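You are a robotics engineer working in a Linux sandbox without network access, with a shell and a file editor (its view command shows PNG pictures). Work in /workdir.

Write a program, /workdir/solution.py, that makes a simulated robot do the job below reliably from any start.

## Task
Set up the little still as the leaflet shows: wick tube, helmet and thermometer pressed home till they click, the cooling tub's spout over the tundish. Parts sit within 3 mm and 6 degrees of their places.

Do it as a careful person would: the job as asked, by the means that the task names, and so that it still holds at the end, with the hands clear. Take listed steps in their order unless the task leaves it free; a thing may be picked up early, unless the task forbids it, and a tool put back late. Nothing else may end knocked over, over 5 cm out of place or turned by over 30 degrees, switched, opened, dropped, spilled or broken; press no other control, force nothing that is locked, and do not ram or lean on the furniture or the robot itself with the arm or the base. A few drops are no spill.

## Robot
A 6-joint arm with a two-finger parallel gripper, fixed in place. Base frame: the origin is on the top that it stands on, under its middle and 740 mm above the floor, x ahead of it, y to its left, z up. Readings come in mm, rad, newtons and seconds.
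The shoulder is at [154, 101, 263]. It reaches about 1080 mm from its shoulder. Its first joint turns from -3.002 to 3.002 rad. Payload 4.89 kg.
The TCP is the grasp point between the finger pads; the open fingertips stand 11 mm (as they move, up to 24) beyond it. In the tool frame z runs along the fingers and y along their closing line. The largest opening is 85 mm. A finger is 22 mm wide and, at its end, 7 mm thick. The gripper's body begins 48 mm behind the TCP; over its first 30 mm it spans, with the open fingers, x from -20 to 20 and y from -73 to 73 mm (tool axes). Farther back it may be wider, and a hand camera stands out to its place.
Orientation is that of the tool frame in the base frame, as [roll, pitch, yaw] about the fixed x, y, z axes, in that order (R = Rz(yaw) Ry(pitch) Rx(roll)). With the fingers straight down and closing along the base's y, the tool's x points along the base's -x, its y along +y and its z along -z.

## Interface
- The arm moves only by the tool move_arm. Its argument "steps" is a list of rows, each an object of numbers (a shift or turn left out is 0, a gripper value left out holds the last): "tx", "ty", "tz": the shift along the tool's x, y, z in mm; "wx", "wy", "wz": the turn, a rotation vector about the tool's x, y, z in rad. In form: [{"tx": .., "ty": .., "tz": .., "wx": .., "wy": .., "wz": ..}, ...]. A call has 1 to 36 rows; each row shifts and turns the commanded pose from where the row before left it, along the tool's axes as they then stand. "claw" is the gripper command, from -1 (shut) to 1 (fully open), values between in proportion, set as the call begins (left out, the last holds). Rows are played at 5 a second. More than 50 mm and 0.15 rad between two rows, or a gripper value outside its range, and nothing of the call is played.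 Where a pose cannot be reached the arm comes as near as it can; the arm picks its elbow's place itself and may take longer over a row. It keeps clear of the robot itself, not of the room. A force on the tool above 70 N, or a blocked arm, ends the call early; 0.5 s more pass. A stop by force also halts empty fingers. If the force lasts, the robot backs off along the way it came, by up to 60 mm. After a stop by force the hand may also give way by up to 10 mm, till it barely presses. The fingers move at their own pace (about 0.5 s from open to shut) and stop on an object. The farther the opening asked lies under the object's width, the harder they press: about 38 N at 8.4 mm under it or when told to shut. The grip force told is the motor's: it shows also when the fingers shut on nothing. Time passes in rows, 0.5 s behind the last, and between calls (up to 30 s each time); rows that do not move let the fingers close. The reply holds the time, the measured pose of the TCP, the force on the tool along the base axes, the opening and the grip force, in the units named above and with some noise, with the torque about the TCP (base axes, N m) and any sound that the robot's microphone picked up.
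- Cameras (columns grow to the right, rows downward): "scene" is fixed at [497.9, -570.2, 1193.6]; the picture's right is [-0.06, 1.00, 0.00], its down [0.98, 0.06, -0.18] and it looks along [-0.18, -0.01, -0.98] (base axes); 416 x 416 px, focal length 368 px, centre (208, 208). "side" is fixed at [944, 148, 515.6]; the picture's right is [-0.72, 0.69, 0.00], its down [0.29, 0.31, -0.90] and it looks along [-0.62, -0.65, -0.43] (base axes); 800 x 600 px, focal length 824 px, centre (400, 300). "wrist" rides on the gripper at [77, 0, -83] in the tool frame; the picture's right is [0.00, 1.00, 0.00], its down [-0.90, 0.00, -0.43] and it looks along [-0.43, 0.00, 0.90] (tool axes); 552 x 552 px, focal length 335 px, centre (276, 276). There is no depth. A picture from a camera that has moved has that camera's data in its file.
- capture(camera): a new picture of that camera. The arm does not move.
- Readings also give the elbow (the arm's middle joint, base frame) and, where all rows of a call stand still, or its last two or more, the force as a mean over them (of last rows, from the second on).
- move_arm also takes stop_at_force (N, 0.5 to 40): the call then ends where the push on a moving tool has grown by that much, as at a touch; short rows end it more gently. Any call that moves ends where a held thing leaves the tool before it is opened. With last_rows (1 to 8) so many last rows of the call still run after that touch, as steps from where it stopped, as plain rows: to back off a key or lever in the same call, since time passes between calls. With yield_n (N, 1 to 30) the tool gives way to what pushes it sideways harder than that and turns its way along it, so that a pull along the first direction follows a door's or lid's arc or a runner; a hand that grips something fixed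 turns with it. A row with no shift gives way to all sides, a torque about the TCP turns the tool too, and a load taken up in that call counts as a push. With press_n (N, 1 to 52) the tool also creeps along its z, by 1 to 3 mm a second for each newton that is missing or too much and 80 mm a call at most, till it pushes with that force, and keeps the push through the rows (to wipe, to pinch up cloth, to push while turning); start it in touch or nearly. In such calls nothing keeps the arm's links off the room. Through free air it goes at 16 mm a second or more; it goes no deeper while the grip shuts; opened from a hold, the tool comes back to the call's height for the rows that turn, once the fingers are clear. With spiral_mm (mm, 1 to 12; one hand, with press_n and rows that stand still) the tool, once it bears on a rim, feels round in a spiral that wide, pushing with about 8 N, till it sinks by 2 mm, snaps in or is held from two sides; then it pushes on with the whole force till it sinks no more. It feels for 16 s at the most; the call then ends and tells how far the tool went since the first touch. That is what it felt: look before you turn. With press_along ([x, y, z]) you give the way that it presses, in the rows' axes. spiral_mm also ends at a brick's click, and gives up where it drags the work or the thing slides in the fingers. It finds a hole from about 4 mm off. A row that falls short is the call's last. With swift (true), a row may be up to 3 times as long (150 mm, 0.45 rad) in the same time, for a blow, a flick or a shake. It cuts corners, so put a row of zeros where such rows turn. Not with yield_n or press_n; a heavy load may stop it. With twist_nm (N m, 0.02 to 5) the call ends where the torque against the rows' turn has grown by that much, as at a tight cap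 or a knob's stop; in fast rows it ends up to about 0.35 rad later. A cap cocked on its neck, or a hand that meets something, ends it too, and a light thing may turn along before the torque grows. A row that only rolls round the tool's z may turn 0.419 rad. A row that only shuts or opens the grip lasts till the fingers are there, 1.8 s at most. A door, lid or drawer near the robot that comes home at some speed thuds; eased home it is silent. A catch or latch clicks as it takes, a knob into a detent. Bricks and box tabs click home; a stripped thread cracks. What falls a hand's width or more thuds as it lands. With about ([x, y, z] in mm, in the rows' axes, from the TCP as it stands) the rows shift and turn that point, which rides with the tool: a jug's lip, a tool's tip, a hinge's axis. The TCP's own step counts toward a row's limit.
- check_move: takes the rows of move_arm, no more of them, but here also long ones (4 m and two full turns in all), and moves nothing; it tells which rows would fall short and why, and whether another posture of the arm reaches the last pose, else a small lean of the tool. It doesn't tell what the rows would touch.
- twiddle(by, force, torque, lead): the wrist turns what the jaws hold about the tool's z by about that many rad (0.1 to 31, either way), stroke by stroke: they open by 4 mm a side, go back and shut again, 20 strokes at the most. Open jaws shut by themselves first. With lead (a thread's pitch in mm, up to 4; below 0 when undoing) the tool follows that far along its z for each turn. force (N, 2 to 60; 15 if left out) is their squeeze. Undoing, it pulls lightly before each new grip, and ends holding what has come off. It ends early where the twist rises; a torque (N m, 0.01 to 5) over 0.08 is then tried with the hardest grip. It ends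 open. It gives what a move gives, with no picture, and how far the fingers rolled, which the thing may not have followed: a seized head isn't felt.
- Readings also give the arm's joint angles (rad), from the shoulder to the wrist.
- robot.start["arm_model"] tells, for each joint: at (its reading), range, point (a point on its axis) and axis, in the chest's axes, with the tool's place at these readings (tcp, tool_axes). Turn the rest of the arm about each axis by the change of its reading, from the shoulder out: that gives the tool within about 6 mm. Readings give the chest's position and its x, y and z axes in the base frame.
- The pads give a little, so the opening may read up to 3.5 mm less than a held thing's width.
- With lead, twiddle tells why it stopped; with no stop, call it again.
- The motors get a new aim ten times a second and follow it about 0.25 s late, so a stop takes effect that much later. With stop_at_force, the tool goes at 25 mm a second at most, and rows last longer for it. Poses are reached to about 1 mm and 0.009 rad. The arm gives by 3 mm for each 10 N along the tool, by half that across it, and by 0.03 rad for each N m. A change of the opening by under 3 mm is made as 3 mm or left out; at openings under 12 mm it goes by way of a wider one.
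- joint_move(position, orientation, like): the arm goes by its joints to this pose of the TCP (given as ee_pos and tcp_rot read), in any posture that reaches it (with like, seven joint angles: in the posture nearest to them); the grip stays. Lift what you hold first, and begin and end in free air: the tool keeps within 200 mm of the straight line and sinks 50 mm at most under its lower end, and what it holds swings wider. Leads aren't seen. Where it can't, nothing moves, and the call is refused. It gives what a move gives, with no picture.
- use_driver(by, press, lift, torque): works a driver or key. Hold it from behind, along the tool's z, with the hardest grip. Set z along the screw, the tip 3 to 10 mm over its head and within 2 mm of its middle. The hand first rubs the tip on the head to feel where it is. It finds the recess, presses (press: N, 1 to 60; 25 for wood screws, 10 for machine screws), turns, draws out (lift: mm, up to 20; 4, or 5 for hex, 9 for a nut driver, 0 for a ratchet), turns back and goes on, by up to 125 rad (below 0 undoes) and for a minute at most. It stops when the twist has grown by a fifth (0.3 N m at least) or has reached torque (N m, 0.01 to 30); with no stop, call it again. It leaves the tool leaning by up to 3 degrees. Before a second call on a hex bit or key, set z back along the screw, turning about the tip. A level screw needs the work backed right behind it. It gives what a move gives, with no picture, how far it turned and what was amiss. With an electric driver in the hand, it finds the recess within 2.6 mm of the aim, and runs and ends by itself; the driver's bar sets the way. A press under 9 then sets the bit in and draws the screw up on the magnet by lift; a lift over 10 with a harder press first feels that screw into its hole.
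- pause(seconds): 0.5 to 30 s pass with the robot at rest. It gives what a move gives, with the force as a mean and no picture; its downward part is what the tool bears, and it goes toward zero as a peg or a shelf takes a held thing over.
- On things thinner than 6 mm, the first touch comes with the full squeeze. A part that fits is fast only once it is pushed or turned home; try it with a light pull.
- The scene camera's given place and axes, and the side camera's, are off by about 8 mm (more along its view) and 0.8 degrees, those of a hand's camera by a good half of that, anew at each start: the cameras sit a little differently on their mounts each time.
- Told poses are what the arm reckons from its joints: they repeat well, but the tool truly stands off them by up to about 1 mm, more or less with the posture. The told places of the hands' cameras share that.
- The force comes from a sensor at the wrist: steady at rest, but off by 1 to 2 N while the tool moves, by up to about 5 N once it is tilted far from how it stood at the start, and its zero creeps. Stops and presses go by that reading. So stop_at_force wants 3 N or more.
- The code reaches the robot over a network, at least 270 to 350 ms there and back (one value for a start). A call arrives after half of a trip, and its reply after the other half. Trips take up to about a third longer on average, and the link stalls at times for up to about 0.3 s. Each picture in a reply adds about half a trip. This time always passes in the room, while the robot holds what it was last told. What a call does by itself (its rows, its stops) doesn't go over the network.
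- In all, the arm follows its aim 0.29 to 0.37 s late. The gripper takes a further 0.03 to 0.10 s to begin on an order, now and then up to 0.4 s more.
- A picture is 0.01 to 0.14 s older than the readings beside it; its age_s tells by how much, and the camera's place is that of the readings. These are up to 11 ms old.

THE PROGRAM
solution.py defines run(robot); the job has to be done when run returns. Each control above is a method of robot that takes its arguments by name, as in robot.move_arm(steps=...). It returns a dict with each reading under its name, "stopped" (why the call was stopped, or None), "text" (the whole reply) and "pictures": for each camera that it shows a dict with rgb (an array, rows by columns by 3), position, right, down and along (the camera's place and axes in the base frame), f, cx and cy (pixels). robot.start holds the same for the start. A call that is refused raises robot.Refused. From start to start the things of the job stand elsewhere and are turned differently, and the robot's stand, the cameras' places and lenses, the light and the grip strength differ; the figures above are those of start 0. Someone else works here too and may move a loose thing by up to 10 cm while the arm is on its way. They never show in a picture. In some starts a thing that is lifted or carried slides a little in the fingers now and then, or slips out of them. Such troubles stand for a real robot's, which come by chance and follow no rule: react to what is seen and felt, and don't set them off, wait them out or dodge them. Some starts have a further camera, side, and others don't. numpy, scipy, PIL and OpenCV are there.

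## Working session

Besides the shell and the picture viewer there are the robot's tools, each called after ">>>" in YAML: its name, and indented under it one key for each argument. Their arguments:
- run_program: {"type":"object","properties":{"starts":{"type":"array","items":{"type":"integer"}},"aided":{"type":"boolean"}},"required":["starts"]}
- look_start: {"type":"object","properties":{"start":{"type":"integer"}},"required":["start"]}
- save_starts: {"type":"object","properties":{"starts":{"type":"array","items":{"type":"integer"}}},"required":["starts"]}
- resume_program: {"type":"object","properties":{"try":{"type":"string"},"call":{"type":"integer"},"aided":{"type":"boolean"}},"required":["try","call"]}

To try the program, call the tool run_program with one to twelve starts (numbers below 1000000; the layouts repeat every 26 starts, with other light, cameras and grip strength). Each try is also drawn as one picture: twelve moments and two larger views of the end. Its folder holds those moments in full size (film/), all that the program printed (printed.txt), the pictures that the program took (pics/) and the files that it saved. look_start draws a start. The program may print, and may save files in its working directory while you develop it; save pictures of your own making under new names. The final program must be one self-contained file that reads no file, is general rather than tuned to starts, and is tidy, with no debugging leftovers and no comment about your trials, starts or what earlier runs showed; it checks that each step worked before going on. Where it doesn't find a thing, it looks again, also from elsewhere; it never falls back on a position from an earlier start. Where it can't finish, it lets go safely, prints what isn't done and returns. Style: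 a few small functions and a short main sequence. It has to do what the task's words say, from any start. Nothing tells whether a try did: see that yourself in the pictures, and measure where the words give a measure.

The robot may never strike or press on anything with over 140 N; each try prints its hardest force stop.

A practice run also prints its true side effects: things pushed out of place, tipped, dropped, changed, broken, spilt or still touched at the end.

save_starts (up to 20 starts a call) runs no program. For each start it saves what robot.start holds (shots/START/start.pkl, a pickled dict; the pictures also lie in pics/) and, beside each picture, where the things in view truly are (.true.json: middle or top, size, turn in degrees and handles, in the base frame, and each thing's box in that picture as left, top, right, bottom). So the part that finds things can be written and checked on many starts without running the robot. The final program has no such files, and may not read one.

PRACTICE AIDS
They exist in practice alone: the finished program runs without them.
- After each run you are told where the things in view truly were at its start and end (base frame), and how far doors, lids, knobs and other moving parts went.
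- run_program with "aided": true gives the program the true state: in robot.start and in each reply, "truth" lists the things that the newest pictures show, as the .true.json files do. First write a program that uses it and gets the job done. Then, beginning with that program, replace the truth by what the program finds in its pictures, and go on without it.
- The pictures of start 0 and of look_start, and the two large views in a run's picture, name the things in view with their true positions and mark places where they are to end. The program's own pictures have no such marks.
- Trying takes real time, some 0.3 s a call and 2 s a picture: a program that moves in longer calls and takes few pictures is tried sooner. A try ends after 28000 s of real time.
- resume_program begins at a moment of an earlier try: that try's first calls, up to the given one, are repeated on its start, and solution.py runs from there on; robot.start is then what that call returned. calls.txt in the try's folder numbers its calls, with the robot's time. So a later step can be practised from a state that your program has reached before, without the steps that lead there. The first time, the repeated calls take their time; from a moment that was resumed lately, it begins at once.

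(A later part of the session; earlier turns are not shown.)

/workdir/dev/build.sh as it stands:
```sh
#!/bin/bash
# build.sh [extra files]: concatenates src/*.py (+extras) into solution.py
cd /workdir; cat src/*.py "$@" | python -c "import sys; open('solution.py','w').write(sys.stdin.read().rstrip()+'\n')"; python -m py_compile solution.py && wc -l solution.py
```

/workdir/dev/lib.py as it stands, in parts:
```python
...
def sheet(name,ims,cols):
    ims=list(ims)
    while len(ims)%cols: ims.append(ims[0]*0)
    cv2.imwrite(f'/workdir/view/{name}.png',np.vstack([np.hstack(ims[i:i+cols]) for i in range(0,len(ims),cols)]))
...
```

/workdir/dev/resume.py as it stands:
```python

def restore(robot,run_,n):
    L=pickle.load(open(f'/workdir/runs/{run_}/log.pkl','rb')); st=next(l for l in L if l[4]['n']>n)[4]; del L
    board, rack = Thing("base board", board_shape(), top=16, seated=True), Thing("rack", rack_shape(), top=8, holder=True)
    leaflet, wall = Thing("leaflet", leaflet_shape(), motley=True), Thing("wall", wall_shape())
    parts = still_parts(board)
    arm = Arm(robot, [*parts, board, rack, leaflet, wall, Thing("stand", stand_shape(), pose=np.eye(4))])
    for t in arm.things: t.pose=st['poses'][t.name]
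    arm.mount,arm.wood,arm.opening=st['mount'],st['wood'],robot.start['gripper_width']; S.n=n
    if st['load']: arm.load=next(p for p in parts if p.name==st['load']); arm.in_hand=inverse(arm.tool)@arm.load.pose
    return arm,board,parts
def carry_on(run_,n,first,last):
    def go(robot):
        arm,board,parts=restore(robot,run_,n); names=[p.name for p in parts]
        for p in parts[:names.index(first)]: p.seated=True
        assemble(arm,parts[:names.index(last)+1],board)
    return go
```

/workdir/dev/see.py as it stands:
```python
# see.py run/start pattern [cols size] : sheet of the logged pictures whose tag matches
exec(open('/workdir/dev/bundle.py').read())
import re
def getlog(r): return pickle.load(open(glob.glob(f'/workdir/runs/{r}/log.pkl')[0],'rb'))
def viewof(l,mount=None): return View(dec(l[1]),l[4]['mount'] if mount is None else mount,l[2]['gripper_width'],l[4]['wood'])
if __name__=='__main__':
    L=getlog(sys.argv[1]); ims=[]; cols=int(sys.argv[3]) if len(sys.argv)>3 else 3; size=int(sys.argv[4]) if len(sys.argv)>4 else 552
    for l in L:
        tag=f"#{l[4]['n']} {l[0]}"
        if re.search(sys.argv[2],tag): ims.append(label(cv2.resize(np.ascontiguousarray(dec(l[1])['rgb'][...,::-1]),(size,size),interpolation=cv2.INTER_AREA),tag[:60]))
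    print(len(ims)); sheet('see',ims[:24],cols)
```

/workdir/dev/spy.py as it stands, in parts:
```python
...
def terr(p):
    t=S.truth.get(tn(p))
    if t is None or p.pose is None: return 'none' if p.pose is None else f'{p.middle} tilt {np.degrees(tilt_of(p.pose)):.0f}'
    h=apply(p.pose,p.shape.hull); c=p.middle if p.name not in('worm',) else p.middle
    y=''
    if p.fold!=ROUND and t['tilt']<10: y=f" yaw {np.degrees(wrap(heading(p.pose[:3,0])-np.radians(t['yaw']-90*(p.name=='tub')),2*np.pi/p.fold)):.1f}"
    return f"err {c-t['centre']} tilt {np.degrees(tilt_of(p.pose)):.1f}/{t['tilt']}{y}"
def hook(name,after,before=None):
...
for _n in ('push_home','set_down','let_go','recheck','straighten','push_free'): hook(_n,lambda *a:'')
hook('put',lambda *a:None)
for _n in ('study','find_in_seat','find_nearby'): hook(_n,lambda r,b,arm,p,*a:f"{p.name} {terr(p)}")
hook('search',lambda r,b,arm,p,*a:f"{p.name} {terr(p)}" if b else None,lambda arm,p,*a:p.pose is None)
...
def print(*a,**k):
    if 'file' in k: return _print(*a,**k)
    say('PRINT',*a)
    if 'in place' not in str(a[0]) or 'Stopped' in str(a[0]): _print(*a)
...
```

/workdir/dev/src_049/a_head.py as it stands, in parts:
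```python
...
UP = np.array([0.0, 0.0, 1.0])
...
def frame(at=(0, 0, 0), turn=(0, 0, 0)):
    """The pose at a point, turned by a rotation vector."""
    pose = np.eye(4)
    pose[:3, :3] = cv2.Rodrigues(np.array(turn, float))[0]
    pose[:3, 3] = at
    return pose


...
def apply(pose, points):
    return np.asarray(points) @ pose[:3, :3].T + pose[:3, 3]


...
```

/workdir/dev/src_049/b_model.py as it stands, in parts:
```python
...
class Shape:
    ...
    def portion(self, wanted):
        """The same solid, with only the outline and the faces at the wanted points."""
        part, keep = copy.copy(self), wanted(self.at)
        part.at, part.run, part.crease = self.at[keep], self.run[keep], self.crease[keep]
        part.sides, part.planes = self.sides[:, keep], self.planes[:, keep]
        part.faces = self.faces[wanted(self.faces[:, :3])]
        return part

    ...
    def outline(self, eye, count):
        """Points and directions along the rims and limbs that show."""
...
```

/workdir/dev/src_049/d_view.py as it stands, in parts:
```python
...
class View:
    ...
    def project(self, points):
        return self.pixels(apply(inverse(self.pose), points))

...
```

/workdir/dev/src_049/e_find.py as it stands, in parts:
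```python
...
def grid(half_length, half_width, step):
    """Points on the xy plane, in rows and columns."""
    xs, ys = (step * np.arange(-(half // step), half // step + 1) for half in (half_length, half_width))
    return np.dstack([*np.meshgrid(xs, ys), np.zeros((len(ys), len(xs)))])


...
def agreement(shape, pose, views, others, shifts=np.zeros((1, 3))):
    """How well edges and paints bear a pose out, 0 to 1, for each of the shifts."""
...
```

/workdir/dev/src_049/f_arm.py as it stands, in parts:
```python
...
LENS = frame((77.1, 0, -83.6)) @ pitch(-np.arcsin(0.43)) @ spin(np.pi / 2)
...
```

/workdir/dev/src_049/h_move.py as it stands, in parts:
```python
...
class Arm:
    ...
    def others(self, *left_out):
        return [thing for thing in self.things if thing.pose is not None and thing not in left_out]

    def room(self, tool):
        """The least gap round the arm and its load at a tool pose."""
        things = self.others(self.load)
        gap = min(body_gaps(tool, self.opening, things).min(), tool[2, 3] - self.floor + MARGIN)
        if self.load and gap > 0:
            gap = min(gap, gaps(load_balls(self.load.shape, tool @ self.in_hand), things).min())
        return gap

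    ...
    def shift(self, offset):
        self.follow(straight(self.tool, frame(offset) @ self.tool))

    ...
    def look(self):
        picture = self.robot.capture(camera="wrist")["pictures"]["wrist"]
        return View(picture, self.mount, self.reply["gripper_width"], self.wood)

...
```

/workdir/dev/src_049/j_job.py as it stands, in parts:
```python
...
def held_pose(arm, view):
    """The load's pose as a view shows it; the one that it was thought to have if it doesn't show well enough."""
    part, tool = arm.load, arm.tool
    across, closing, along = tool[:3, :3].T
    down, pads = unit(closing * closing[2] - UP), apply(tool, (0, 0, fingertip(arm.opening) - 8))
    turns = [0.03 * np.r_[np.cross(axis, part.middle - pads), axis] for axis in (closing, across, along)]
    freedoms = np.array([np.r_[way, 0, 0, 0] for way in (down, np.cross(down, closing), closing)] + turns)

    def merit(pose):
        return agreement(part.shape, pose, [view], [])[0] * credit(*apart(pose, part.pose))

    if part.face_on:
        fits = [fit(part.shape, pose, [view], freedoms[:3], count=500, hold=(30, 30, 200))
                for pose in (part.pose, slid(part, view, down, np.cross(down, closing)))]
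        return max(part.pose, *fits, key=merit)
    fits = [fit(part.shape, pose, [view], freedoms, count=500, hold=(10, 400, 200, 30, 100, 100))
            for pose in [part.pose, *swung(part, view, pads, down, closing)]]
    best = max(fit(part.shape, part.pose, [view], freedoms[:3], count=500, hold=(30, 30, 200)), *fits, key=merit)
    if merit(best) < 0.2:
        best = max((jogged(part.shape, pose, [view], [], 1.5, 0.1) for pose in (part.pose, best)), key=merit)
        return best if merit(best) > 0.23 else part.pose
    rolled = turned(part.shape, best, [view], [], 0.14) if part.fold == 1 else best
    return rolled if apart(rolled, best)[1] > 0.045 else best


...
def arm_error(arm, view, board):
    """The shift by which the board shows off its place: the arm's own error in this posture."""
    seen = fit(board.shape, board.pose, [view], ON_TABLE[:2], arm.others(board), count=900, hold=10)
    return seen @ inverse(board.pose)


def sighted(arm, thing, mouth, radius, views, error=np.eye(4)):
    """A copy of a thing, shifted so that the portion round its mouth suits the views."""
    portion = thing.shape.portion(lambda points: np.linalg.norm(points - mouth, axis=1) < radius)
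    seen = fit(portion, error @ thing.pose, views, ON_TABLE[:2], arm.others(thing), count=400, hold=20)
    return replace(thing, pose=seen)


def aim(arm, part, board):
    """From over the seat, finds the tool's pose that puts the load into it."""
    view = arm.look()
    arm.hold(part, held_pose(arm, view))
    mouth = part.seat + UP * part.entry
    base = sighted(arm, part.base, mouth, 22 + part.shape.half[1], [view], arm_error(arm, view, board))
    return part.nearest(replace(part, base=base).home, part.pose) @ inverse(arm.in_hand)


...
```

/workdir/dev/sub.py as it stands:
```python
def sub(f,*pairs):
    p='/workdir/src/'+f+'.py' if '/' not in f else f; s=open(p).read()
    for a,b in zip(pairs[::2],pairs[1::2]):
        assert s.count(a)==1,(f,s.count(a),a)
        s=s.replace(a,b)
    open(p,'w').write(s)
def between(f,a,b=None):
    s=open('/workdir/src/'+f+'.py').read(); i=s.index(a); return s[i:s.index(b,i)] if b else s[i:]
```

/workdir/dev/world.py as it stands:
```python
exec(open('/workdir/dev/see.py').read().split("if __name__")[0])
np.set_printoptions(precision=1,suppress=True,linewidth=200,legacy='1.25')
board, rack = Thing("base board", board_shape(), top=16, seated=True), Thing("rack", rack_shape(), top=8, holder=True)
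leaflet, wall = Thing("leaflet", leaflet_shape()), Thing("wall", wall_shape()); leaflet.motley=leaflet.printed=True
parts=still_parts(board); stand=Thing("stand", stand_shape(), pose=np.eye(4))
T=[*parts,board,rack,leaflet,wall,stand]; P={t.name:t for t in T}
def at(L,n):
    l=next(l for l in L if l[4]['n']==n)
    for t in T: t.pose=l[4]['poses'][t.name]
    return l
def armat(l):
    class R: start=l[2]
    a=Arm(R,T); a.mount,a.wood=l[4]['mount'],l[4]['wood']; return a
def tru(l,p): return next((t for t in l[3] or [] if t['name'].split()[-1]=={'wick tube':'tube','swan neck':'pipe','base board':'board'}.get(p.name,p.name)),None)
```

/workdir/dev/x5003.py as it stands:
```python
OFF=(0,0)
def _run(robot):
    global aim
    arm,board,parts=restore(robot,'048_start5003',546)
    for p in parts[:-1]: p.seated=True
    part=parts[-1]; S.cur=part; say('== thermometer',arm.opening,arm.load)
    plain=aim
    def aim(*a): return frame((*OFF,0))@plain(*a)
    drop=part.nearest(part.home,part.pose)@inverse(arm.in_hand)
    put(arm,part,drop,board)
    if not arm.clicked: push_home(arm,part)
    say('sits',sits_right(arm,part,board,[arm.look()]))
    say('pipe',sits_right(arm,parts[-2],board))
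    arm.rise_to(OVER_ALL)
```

View /workdir/view/see.png

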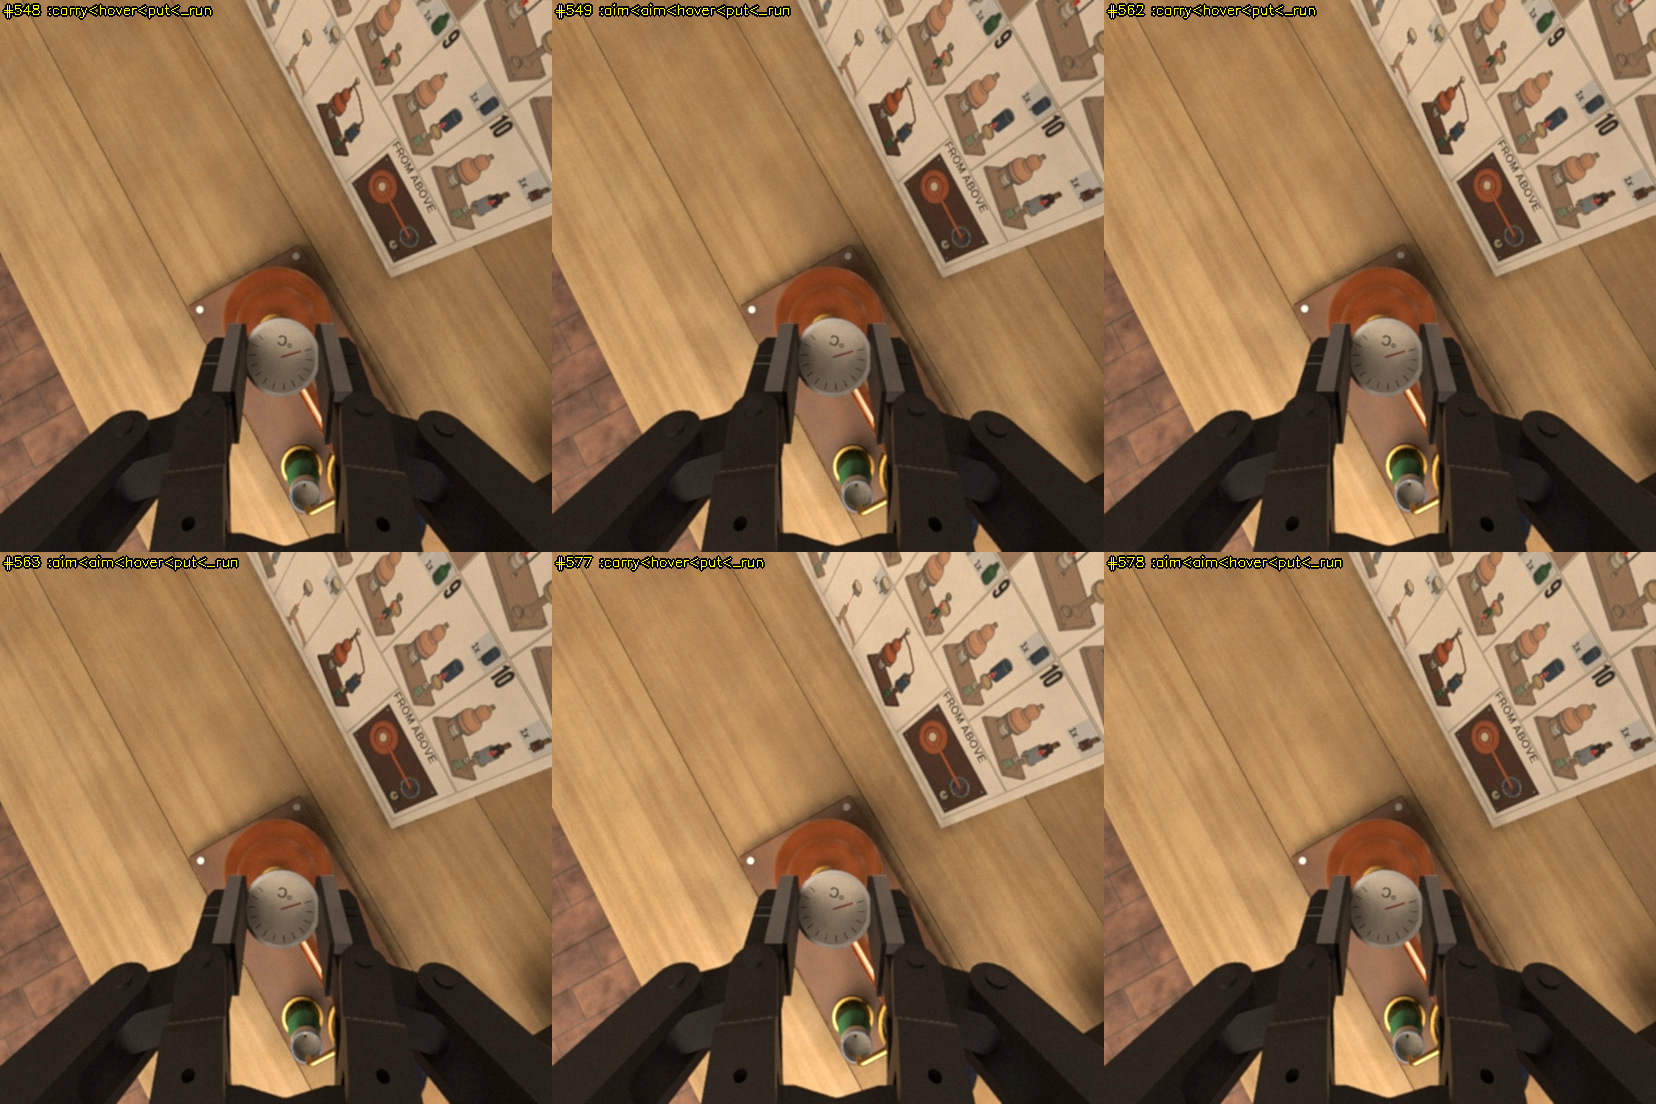

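```bash
cd /workdir && grep '^#' runs/049_start5003/trace.txt | tail -n +2 | cut -c1-220; cat > /tmp/q.py <<'E'
exec(open('/workdir/dev/world.py').read())
for r,ns in (('049_start5003',(549,563,578)),('048_start5003',(497,510,522,548))):
    L=getlog(r)
    for l in L:
        if min(ns)<=l[4]['n']<=max(ns) and (r[:3]=='049' or l[0].startswith('swan') or l[4]['n']==548):
            at(L,l[4]['n']); print(r,l[4]['n'],l[0][:40])
            for n in ('helmet','swan neck','thermometer'):
                p=P[n]; t=tru(l,p); print('    ',n,'noted crown',apply(p.pose,p.crown),'mid',p.middle,'true',t and (t['centre'],t['tilt'],t['yaw']))
E
python /tmp/q.py
```

```text
#548   carry True calls 2 4s
#549   held_pose 0.40->0.85 d 1.0 a 0.0 err [-0.2  0.4 -1. ] tilt 0.1/0
#549   sighted swan neck [ 0.  -0.2] + [-0.  0.]
#555    MOVE :lower<seat<put<_run ['press_n'] wrist_force: [1.3, 3.2, 11.9] | gripper_width: 27.6
#556    MOVE :lower<seat<put<_run ['press_n', 'spiral_mm'] wrist_force: [2.1, 5.0, 9.2] | gripper_width: 27.6 | the tool went since the first touch: [-0.1, -0.3, 0.3]
#557   lower False [ 0.1 -0.1 10.3] F [0.2 3.7 9.8]
#559   seat False [ 0.4 -0.   9.9] F [0.3 2.  3.9]
#562   carry True calls 2 1s
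#563   held_pose 0.70->0.85 d 0.4 a 0.0 err [-0.   0.6 -1.1] tilt 0.2/0
#563   sighted swan neck [-0.  -0.2] + [-0.  0.]
#569    MOVE :lower<seat<put<_run ['press_n'] wrist_force: [0.9, 3.2, 11.2] | gripper_width: 27.6
#570    MOVE :lower<seat<put<_run ['press_n', 'spiral_mm'] wrist_force: [2.2, 4.5, 7.4] | gripper_width: 27.6 | the tool went since the first touch: [0.5, 0.5, 0.1]
#571   lower False [ 0.6 -0.6 10.3] F [-0.3  2.5  8.3]
#574   seat False [-0.1  0.4 10.3] F [ 0.9 -0.4  4.5]
#577   carry True calls 2 1s
#578   held_pose 0.85->0.85 d 0.2 a 0.0 err [ 0.2  1.  -0.1] tilt 0.1/0
#578   sighted swan neck [-0.  -0.2] + [-0.  0.]
#584    MOVE :lower<seat<put<_run ['press_n'] wrist_force: [1.4, 3.3, 10.5] | gripper_width: 27.6
#585    MOVE :lower<seat<put<_run ['press_n', 'spiral_mm'] wrist_force: [2.2, 4.1, 9.0] | gripper_width: 27.6 | the tool went since the first touch: [-0.2, 0.1, 0.1]
#586   lower False [ 0.5 -0.1 10.5] F [-0.2  1.5  7.6]
#588   seat False [ 0.6  0.2 10.4] F [0.1 1.3 5.2]
#589   put TROUBLE it does not go into its seat
#589 Traceback (most recent call last):
#589 END 1377.8 5.168594211
049_start5003 549 :aim<aim<hover<put<_run
     helmet noted crown [ 290.2 -475.8  212. ] mid [ 290.2 -475.8  177. ] true ([291.0, -480.0, 177.0], 0, 162.0)
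     swan neck noted crown [ 289.6 -474.5  251. ] mid [ 288.6 -396.1  206.7] true ([290.0, -400.0, 206.0], 0, 91.0)
     thermometer noted crown [ 290.2 -474.8  292.8] mid [ 290.3 -474.8  280.8] true ([290.0, -476.0, 282.0], 0, -44.0)
049_start5003 562 :carry<hover<put<_run
     helmet noted crown [ 290.2 -475.8  212. ] mid [ 290.2 -475.8  177. ] true ([292.0, -479.0, 177.0], 0, 161.0)
     swan neck noted crown [ 289.6 -474.5  251. ] mid [ 288.6 -396.1  206.7] true ([290.0, -400.0, 206.0], 0, 91.0)
     thermometer noted crown [ 290.2 -475.1  292.7] mid [ 290.2 -475.1  280.7] true ([290.0, -476.0, 282.0], 0, -43.0)
049_start5003 563 :aim<aim<hover<put<_run
     helmet noted crown [ 290.2 -475.8  212. ] mid [ 290.2 -475.8  177. ] true ([292.0, -479.0, 177.0], 0, 161.0)
     swan neck noted crown [ 289.6 -474.5  251. ] mid [ 288.6 -396.1  206.7] true ([290.0, -400.0, 206.0], 0, 91.0)
     thermometer noted crown [ 290.2 -475.1  292.7] mid [ 290.2 -475.1  280.7] true ([290.0, -476.0, 282.0], 0, -43.0)
049_start5003 577 :carry<hover<put<_run
     helmet noted crown [ 290.2 -475.8  212. ] mid [ 290.2 -475.8  177. ] true ([291.0, -479.0, 177.0], 0, 161.0)
     swan neck noted crown [ 289.6 -474.5  251. ] mid [ 288.6 -396.1  206.7] true ([290.0, -400.0, 206.0], 0, 91.0)
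     thermometer noted crown [ 289.3 -474.   292.7] mid [ 289.3 -474.   280.7] true ([289.0, -475.0, 281.0], 0, -43.0)
049_start5003 578 :aim<aim<hover<put<_run
     helmet noted crown [ 290.2 -475.8  212. ] mid [ 290.2 -475.8  177. ] true ([291.0, -479.0, 177.0], 0, 161.0)
     swan neck noted crown [ 289.6 -474.5  251. ] mid [ 288.6 -396.1  206.7] true ([290.0, -400.0, 206.0], 0, 91.0)
     thermometer noted crown [ 289.3 -474.   292.7] mid [ 289.3 -474.   280.7] true ([289.0, -475.0, 281.0], 0, -43.0)
048_start5003 508 swan neck:move_home
     helmet noted crown [ 290.2 -475.8  212. ] mid [ 290.2 -475.8  177. ] true ([291.0, -480.0, 177.0], 0, 162.0)
     swan neck noted crown [ 290.7 -475.4  241.2] mid [ 289.9 -396.7  197.5] true ([290.0, -401.0, 206.0], 0, 91.0)
     thermometer noted crown [ 408.4 -418.3   24. ] mid [ 408.4 -418.3   12. ] true ([408.0, -421.0, 12.0], 0, -104.0)
048_start5003 510 swan neck:look_at<look_round<misfit<sits
     helmet noted crown [ 290.2 -475.8  212. ] mid [ 290.2 -475.8  177. ] true ([291.0, -480.0, 177.0], 0, 162.0)
     swan neck noted crown [ 290.7 -475.4  241.2] mid [ 289.9 -396.7  197.5] true ([290.0, -401.0, 206.0], 0, 91.0)
     thermometer noted crown [ 408.4 -418.3   24. ] mid [ 408.4 -418.3   12. ] true ([408.0, -421.0, 12.0], 0, -104.0)
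048_start5003 514 swan neck:straighten<sits_right<move_hom
     helmet noted crown [ 290.2 -475.8  212. ] mid [ 290.2 -475.8  177. ] true ([291.0, -480.0, 177.0], 0, 162.0)
     swan neck noted crown [ 290.4 -478.6  250.5] mid [ 289.6 -397.3  211.7] true ([290.0, -401.0, 206.0], 0, 91.0)
     thermometer noted crown [ 408.4 -418.3   24. ] mid [ 408.4 -418.3   12. ] true ([408.0, -421.0, 12.0], 0, -104.0)
048_start5003 520 swan neck:look_at<look_round<misfit<sits
     helmet noted crown [ 290.2 -475.8  212. ] mid [ 290.2 -475.8  177. ] true ([291.0, -480.0, 177.0], 0, 162.0)
     swan neck noted crown [ 290.4 -478.6  250.5] mid [ 289.6 -397.3  211.7] true ([290.0, -400.0, 206.0], 0, 91.0)
     thermometer noted crown [ 408.4 -418.3   24. ] mid [ 408.4 -418.3   12. ] true ([408.0, -421.0, 12.0], 0, -104.0)
048_start5003 522 swan neck:look_at<look_round<misfit<sits
     helmet noted crown [ 290.2 -475.8  212. ] mid [ 290.2 -475.8  177. ] true ([291.0, -480.0, 177.0], 0, 162.0)
     swan neck noted crown [ 290.4 -478.6  250.5] mid [ 289.6 -397.3  211.7] true ([290.0, -400.0, 206.0], 0, 91.0)
     thermometer noted crown [ 408.4 -418.3   24. ] mid [ 408.4 -418.3   12. ] true ([408.0, -421.0, 12.0], 0, -104.0)
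048_start5003 548 thermometer:aim<hover<put<move_home
     helmet noted crown [ 290.2 -475.8  212. ] mid [ 290.2 -475.8  177. ] true ([291.0, -480.0, 177.0], 0, 162.0)
     swan neck noted crown [ 289.6 -474.5  251. ] mid [ 288.6 -396.1  206.7] true ([290.0, -400.0, 206.0], 0, 91.0)
     thermometer noted crown [ 290.3 -474.8  292.8] mid [ 290.2 -474.7  280.8] true ([290.0, -475.0, 282.0], 1, -44.0)
```

```bash
cd /workdir; grep -n "ABOVE\b.*=\|HOVER.*=\|MARGIN.*=\|^LENS\|ON_TABLE.*=" src/*.py | head; sed -n '/    def portion/,/^$/p' src/b_model.py; sed -n '/^class View/,/^def robust_step/p' src/d_view.py; sed -n '/^def grid/,/^$/p' src/*.py; sed -n 1,14p runs/048_start5003/trace.txt | cut -c1-200
```

```text
src/d_view.py:4:ON_TABLE = TWISTS[[0, 1, 5]]
src/e_find.py:229:    return fit(shape, pose, views, ON_TABLE, others, count=500, hold=3)
src/f_arm.py:8:LENS = frame((77.1, 0, -83.6)) @ pitch(-np.arcsin(0.43)) @ spin(np.pi / 2)
src/g_plan.py:4:HOVER = 65.0        # the hand looks at a part from this far behind its grasp
src/g_plan.py:5:ABOVE = 18.0        # a part is aimed from this far over the rim of its seat
src/g_plan.py:6:MARGIN = 14.0       # kept from everything while under way
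src/i_look.py:79:        pipe.pose = fit(pipe.shape, pipe.pose, best_views(views, pipe.middle), ON_TABLE, known, count=500)
src/i_look.py:131:    leaflet.pose = fit(leaflet.shape, leaflet.pose, views, ON_TABLE, spans=(6, 4, 2, 1))
src/j_job.py:104:    seen = fit(board.shape, board.pose, [view], ON_TABLE[:2], arm.others(board), count=900, hold=10)
src/j_job.py:111:    seen = fit(portion, error @ thing.pose, views, ON_TABLE[:2], arm.others(thing), count=400, hold=20)
    def portion(self, wanted):
        """The same solid, with only the outline and the faces at the wanted points."""
        part, keep = copy.copy(self), wanted(self.at)
        part.at, part.run, part.crease = self.at[keep], self.run[keep], self.crease[keep]
        part.sides, part.planes = self.sides[:, keep], self.planes[:, keep]
        part.faces = self.faces[wanted(self.faces[:, :3])]
        return part

class View:
    """One picture, with its camera's pose and the maps that models are matched against."""

    def __init__(self, picture, mount=None, opening=None, wood=None):
        self.rgb, self.focal = picture["rgb"], picture["f"]
        self.centre = np.array([picture["cx"], picture["cy"]]) - 0.5
        axes = np.transpose([picture[axis] for axis in ("right", "down", "along")])
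        self.told = frame(picture["position"], Rotation.from_matrix(axes).as_rotvec())
        self.mount = np.eye(4) if mount is None else mount
        self.wood = wood_colour(self.rgb) if wood is None else wood
        self.edges, self.paints = packed(edge_field(self.rgb), np.int16), packed(paint_map(self.rgb, self.wood))
        self.soft_edges = cv2.GaussianBlur(3 * self.edges // 2, (0, 0), 1.0)
        self.free = packed(np.ones(self.rgb.shape[:2]))
        if opening is not None:
            self.blank_hand(opening)

    def blank_hand(self, opening):
        """Takes the gripper out of the picture."""
        for corners in hand_corners(opening, 6):
            pixels = self.pixels(apply(inverse(LENS @ self.mount), corners))
            cv2.fillConvexPoly(self.free, cv2.convexHull(np.clip(pixels, -4000, 4000).astype(np.int32)), 0)
        self.free = cv2.erode(self.free, np.ones((5, 5)))

    @property
    def pose(self):
        return self.told @ self.mount

    def pixels(self, points):
        """Where points in the camera's own frame show."""
        return self.focal * points[..., :2] / np.maximum(points[..., 2:], 1) + self.centre

    def project(self, points):
        return self.pixels(apply(inverse(self.pose), points))

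    def scale(self, point):
        """Pixels to the mm at a point."""
        return self.focal / np.linalg.norm(point - self.pose[:3, 3])

    def open_to(self, points, others):
        """Which points show in this picture, past the gripper and the other things."""
        if not len(points):
            return np.zeros(0, bool)
        return (sample(self.free, self.project(points)[None])[0] > 0.99) & ~hidden(points, self.pose[:3, 3], others)

    def outline(self, shape, pose, others, count):
        """A placed shape's outline points that show, and their normals in the picture."""
        points, runs = shape.outline(apply(inverse(pose), self.pose[:3, 3]), count)
        points, runs = apply(pose, points), runs @ pose[:3, :3].T
        seen = self.open_to(points, others)
        points, runs = points[seen], runs[seen]
        along = unit(self.project(points + 0.1 * runs) - self.project(points))
        return points, along[:, ::-1] * (1, -1)

    def patches(self, shape, pose, others, count):
        """A placed shape's surface points that show, and their paints."""
        points, paints = shape.patches(apply(inverse(pose), self.pose[:3, 3]), pose[2, :3], count)
        points = apply(pose, points)
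        seen = self.open_to(points, others)
        return points[seen], paints[seen]

    def unexplained(self, known):
        """The paint map without the paints that known things account for."""
        paints = self.paints * (self.free[..., None] > 0) / np.float32(255)
        for thing in known:
            pixels = np.rint(self.project(apply(thing.pose, thing.shape.cloud))).astype(int)
            inside = np.all((pixels >= 0) & (pixels < self.free.shape[::-1]), axis=1)
            marks = np.zeros(paints.shape, np.uint8)
            marks[(*pixels[inside].T[::-1], slice(None) if thing.motley else thing.shape.cloud_paints[inside])] = 1
            size = 3 + 2 * int(0.8 * thing.shape.spacing * self.scale(thing.middle))
            paints[cv2.dilate(marks, np.ones((size, size))) > 0] = 0
        return paints


def edge_match(field, pixels, normals):
    """How well the edges at these pixels run across the normals, -1 to 1."""
    doubled = np.c_[normals[:, 0] ** 2 - normals[:, 1] ** 2, 2 * normals[:, 0] * normals[:, 1]]
    return np.sum(sample(field, pixels) * doubled, axis=-1)


def edge_targets(view, points, normals, span):
    """For each outline point, the best edge within `span` pixels across it, and its strength."""
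    offsets = np.linspace(-1.5, 1.5, 25) * span
    pixels = view.project(points)
    match = edge_match(view.edges, pixels + offsets[:, None, None] * normals, normals)
    peaks = (match[1:-1] >= match[:-2]) & (match[1:-1] >= match[2:])
    merit = peaks * match[1:-1] * np.exp(-0.5 * (offsets[1:-1, None] / span) ** 2)
    best, each = merit.argmax(0), np.arange(len(points))
    before, top, after = (match[best + k, each] for k in range(3))
    shift = np.clip(0.5 * (after - before) / (2 * top - before - after + 1e-6), -0.5, 0.5)
    offset = offsets[best + 1] + shift * (offsets[1] - offsets[0])
    return pixels + offset[:, None] * normals, np.clip(merit.max(0), 0, 0.7)


def edge_pairs(shape, pose, views, others, count, span):
    """For each view that shows a shape: (view, outline points, normals, edges found, their strengths)."""
    outlines = [(view, *view.outline(shape, pose, others, count)) for view in views]
    return [(*outline, *edge_targets(*outline, span)) for outline in outlines if len(outline[1]) > 8]


def robust_step(misses, weights, softness, hold, gone):
def grid(half_length, half_width, step):
    """Points on the xy plane, in rows and columns."""
    xs, ys = (step * np.arange(-(half // step), half // step + 1) for half in (half_length, half_width))
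    return np.dstack([*np.meshgrid(xs, ys), np.zeros((len(ys), len(xs)))])

#2   find_board 0.55 [ 303.8 -400.2]
#5   combed 0.50
#15   calibrate_on 0.67 [-1.8 -3.4 -2.7] [-0.1 -0.2  0. ] 13s
#35   survey 10
#35   calibrate_on 0.71 [-2.6 -3.6 -2.6] [-0.2 -0.  -0.1]
#35   jogged 0.43 -> 0.43 tilt 0 -> 0 at [417.6 -12.6  42. ]
#35   jogged 0.17 -> 0.89 tilt 49 -> 9 at [ 125.1 -396.9   19.2]
#35   identify found [('burner', 0.72), ('wick tube', 0.7), ('trivet', 0.63), ('boiler', 0.8), ('sieve', 0.8), ('helmet', 0.81), ('flask', 0.76), ('tundish', 0.62), ('tub', 0.66)] missing ['worm', 'th
#35   jogged 0.38 -> 0.38 tilt 0 -> 0 at [417.7 -12.7  42. ]
#35   identify found [('thermometer', 0.66)] missing ['worm'] 23s
#35   jogged 0.38 -> 0.38 tilt 0 -> 0 at [417.7 -12.7  42. ]
#35   identify found [] missing ['worm'] 21s
#41   jogged 0.43 -> 0.49 tilt 0 -> 1 at [418.2 -12.6  41. ]
#41   identify found [('worm', 0.49)] missing [] 9s
```

```bash
cd /workdir && export OMP_NUM_THREADS=1 OPENBLAS_NUM_THREADS=1; python - <<'E'
exec(open('dev/sub.py').read())
sub('j_job',
'''def aim(arm, part, board):''',
'''def peep(arm, part):
    """A view of the mouth that the load hides, for which it is drawn aside for a moment."""
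    _, down, _, camera = (arm.tool @ LENS)[:3].T
    sight, past = apply(part.base.pose, part.base.crown) - camera, part.middle - 28 * down - camera
    aside = sight - past * sight[2] / past[2]
    if arm.room(frame(aside) @ arm.tool) < 5:
        aside = np.zeros(3)
    arm.shift(aside)
    view = arm.look()
    arm.shift(-aside)
    return view


def mouth_error(arm, thing, view):
    """The shift by which the mouth at a thing's top shows off its place."""
    mouth = thing.shape.portion(lambda points: np.linalg.norm(points - thing.crown, axis=1) < 12)
    shifts = grid(8, 8, 0.5).reshape(-1, 3)
    scores = agreement(mouth, thing.pose, [view], arm.others(thing), shifts)
    return frame(shifts[scores.argmax()] * (scores.max() > 0.3))


def aim(arm, part, board):''',
'''    mouth = part.seat + UP * part.entry
    base = sighted(arm, part.base, mouth, 22 + part.shape.half[1], [view], arm_error(arm, view, board))
''','''    if part.face_on:
        base = replace(part.base, pose=mouth_error(arm, part.base, peep(arm, part)) @ part.base.pose)
    else:
        mouth = part.seat + UP * part.entry
        base = sighted(arm, part.base, mouth, 22 + part.shape.half[1], [view], arm_error(arm, view, board))
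''')
sub('/workdir/dev/spy.py',"hook('put',lambda *a:None)","""hook('put',lambda *a:None)
hook('mouth_error',lambda r,b,arm,t,v:f"{r[:2,3]} crown {apply(r@t.pose,t.crown)} {terr(replace(t,pose=r@t.pose))}")""")
sub('/workdir/dev/x5003.py',",arm.opening,arm.load)",")")
E
dev/build.sh dev/spy.py dev/resume.py dev/x5003.py
```

```text
2472 solution.py
```

>>> resume_program:
  try: "048_start5003"
  call: 546
  aided: true

```text
start 5003: the program ran to its end; ended at 1388 s after 51 calls; force stops 0; side effects: lt thermometer is still touched; picture: runs/050_start5003/film.png
truly, at the start (base frame, mm): spirit burner middle [491.0, -363.0, 16.0], turned 132.0 degrees; iron trivet middle [257.0, -673.0, 35.0], turned 152.0 degrees; copper boiler middle [413.0, -694.0, 36.0], turned 110.0 degrees; mash sieve middle [439.0, -582.0, 16.0], turned -69.0 degrees; sample flask middle [480.0, -250.0, 22.0], turned -67.0 degrees; enamel tundish middle [127.0, -401.0, 16.0], turned 69.0 degrees; cooling tub middle [409.0, -143.0, 34.0], turned 68.0 degrees; copper worm middle [419.0, -15.0, 42.0], turned 20.0 degrees; swan neck pipe middle [230.0, -100.0, 53.0], turned 90.0 degrees; brass wick tube middle [382.0, -219.0, 10.0], turned -103.0 degrees; copper helmet middle [475.0, -807.0, 35.0], turned 172.0 degrees; still thermometer middle [408.0, -421.0, 12.0], turned -104.0 degrees
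truly, at the end (base frame, mm): spirit burner middle [291.0, -479.0, 32.0], turned 117.0 degrees; iron trivet middle [290.0, -479.0, 51.0], turned -150.0 degrees; copper boiler middle [291.0, -479.0, 116.0], turned 109.0 degrees; sample flask middle [350.0, -318.0, 38.0], turned -80.0 degrees; enamel tundish middle [350.0, -318.0, 62.0], turned 175.0 degrees; cooling tub middle [306.0, -319.0, 126.0], turned 90.0 degrees; copper worm middle [289.0, -319.0, 138.0], turned -25.0 degrees; swan neck pipe middle [290.0, -400.0, 206.0], turned 91.0 degrees; brass wick tube middle [291.0, -479.0, 52.0], turned -87.0 degrees; copper helmet middle [291.0, -479.0, 177.0], turned 161.0 degrees; still thermometer middle [289.0, -475.0, 280.0], turned -43.0 degrees; leaflet middle [41.0, -658.0, 133.0], turned 87.0 degrees
CRASH Trouble('it does not go into its seat')
```

```bash
cd /workdir; grep '^#' runs/050_start5003/trace.txt | cut -c1-220 | head -24; export OMP_NUM_THREADS=1; cat > /tmp/pp.py <<'E'
exec(open('/workdir/dev/world.py').read())
L=getlog(sys.argv[1]); ims=[]
for l in L:
    if 'peep' in l[0]:
        at(L,l[4]['n']); a=armat(l); v=viewof(l); t=P['swan neck']
        mouth = t.shape.portion(lambda points: np.linalg.norm(points - t.crown, axis=1) < 12)
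        shifts = grid(8, 8, 0.5); sc=agreement(mouth,t.pose,[v],a.others(t),shifts.reshape(-1,3)); s=shifts.reshape(-1,3)[sc.argmax()]
        print(l[4]['n'],sc.max(),s)
        im=np.ascontiguousarray(v.rgb[...,::-1]); c=v.project(apply(t.pose,t.crown)[None])[0].astype(int)
        ims.append(im.copy()); big=cv2.resize(im[c[1]-46:c[1]+46,c[0]-46:c[0]+46],None,fx=6,fy=6,interpolation=cv2.INTER_CUBIC)
        for q,col in ((t.pose,(0,0,255)),(frame(s)@t.pose,(0,255,0))):
            for u in v.project(v.outline(mouth,q,a.others(t),120)[0]): cv2.circle(big,tuple(((u-c+46.5)*6).astype(int)),1,col,-1)
        ims.append(big); ims.append(cv2.resize(cv2.cvtColor(np.clip(sc.reshape(shifts.shape[:2])*400,0,255).astype(np.uint8),cv2.COLOR_GRAY2BGR),(552,552),interpolation=0))
sheet('see',ims[:6],3)
E
python /tmp/pp.py 050_start5003
```

```text
#546 == thermometer
#548   carry True calls 2 3s
#549   held_pose 0.32->0.85 d 1.1 a 0.0 err [-0.3  0.3 -1. ] tilt 0.1/0
#552   mouth_error [-0. -0.] crown [ 289.6 -474.5  251. ] err [-1.4  3.9  0.7] tilt 0.0/0 yaw -0.3
#558    MOVE :lower<seat<put<_run ['press_n'] wrist_force: [1.9, 3.7, 11.4] | gripper_width: 27.6
#559    MOVE :lower<seat<put<_run ['press_n', 'spiral_mm'] wrist_force: [2.3, 4.3, 7.1] | gripper_width: 27.6 | the tool went since the first touch: [0.1, -0.2, 0.3]
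#560   lower False [ 0.3 -0.8 10.5] F [0.4 2.3 7.9]
#562   seat False [ 0.8  0.2 10.2] F [0.3 1.8 5.6]
#565   carry True calls 2 1s
#566   held_pose 0.86->0.86 d 0.0 a 0.0 err [-0.2  0.9 -0.6] tilt 0.4/0
#569   mouth_error [-0. -0.] crown [ 289.6 -474.5  251. ] err [-1.4  4.9  0.7] tilt 0.0/0 yaw -0.3
#575    MOVE :lower<seat<put<_run ['press_n'] wrist_force: [1.7, 3.6, 11.2] | gripper_width: 27.6
#576    MOVE :lower<seat<put<_run ['press_n', 'spiral_mm'] wrist_force: [2.8, 4.0, 6.3] | gripper_width: 27.6 | the tool went since the first touch: [-0.6, -0.8, 0.3]
#577   lower False [-0.5  0.4 10.2] F [0.2 2.  7.4]
#579   seat False [-0.1  1.  10. ] F [0.1 1.7 5.3]
#582   carry True calls 2 1s
#583   held_pose 0.82->0.84 d 0.2 a 0.0 err [-0.1  0.5 -0.1] tilt 0.3/1
#586   mouth_error [-0. -0.] crown [ 289.6 -474.5  251. ] err [-1.4  3.9  0.7] tilt 0.0/0 yaw -0.3
#592    MOVE :lower<seat<put<_run ['press_n'] wrist_force: [1.6, 2.7, 11.4] | gripper_width: 27.6
#593    MOVE :lower<seat<put<_run ['press_n', 'spiral_mm'] wrist_force: [1.9, 4.8, 8.7] | gripper_width: 27.6 | the tool went since the first touch: [-0.2, -0.9, 0.3]
#594   lower False [-0.1 -0.  10.4] F [-0.6  2.1  8.9]
#596   seat False [ 0.2  0.4 10.3] F [-0.4  1.3  4.8]
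#597   put TROUBLE it does not go into its seat
#597 Traceback (most recent call last):
551 0.5974409339026836 [ 1.5 -4.   0. ]
568 0.5975196317644358 [ 2.  -4.5  0. ]
585 0.5128498644470043 [ 2.5 -4.5  0. ]
```

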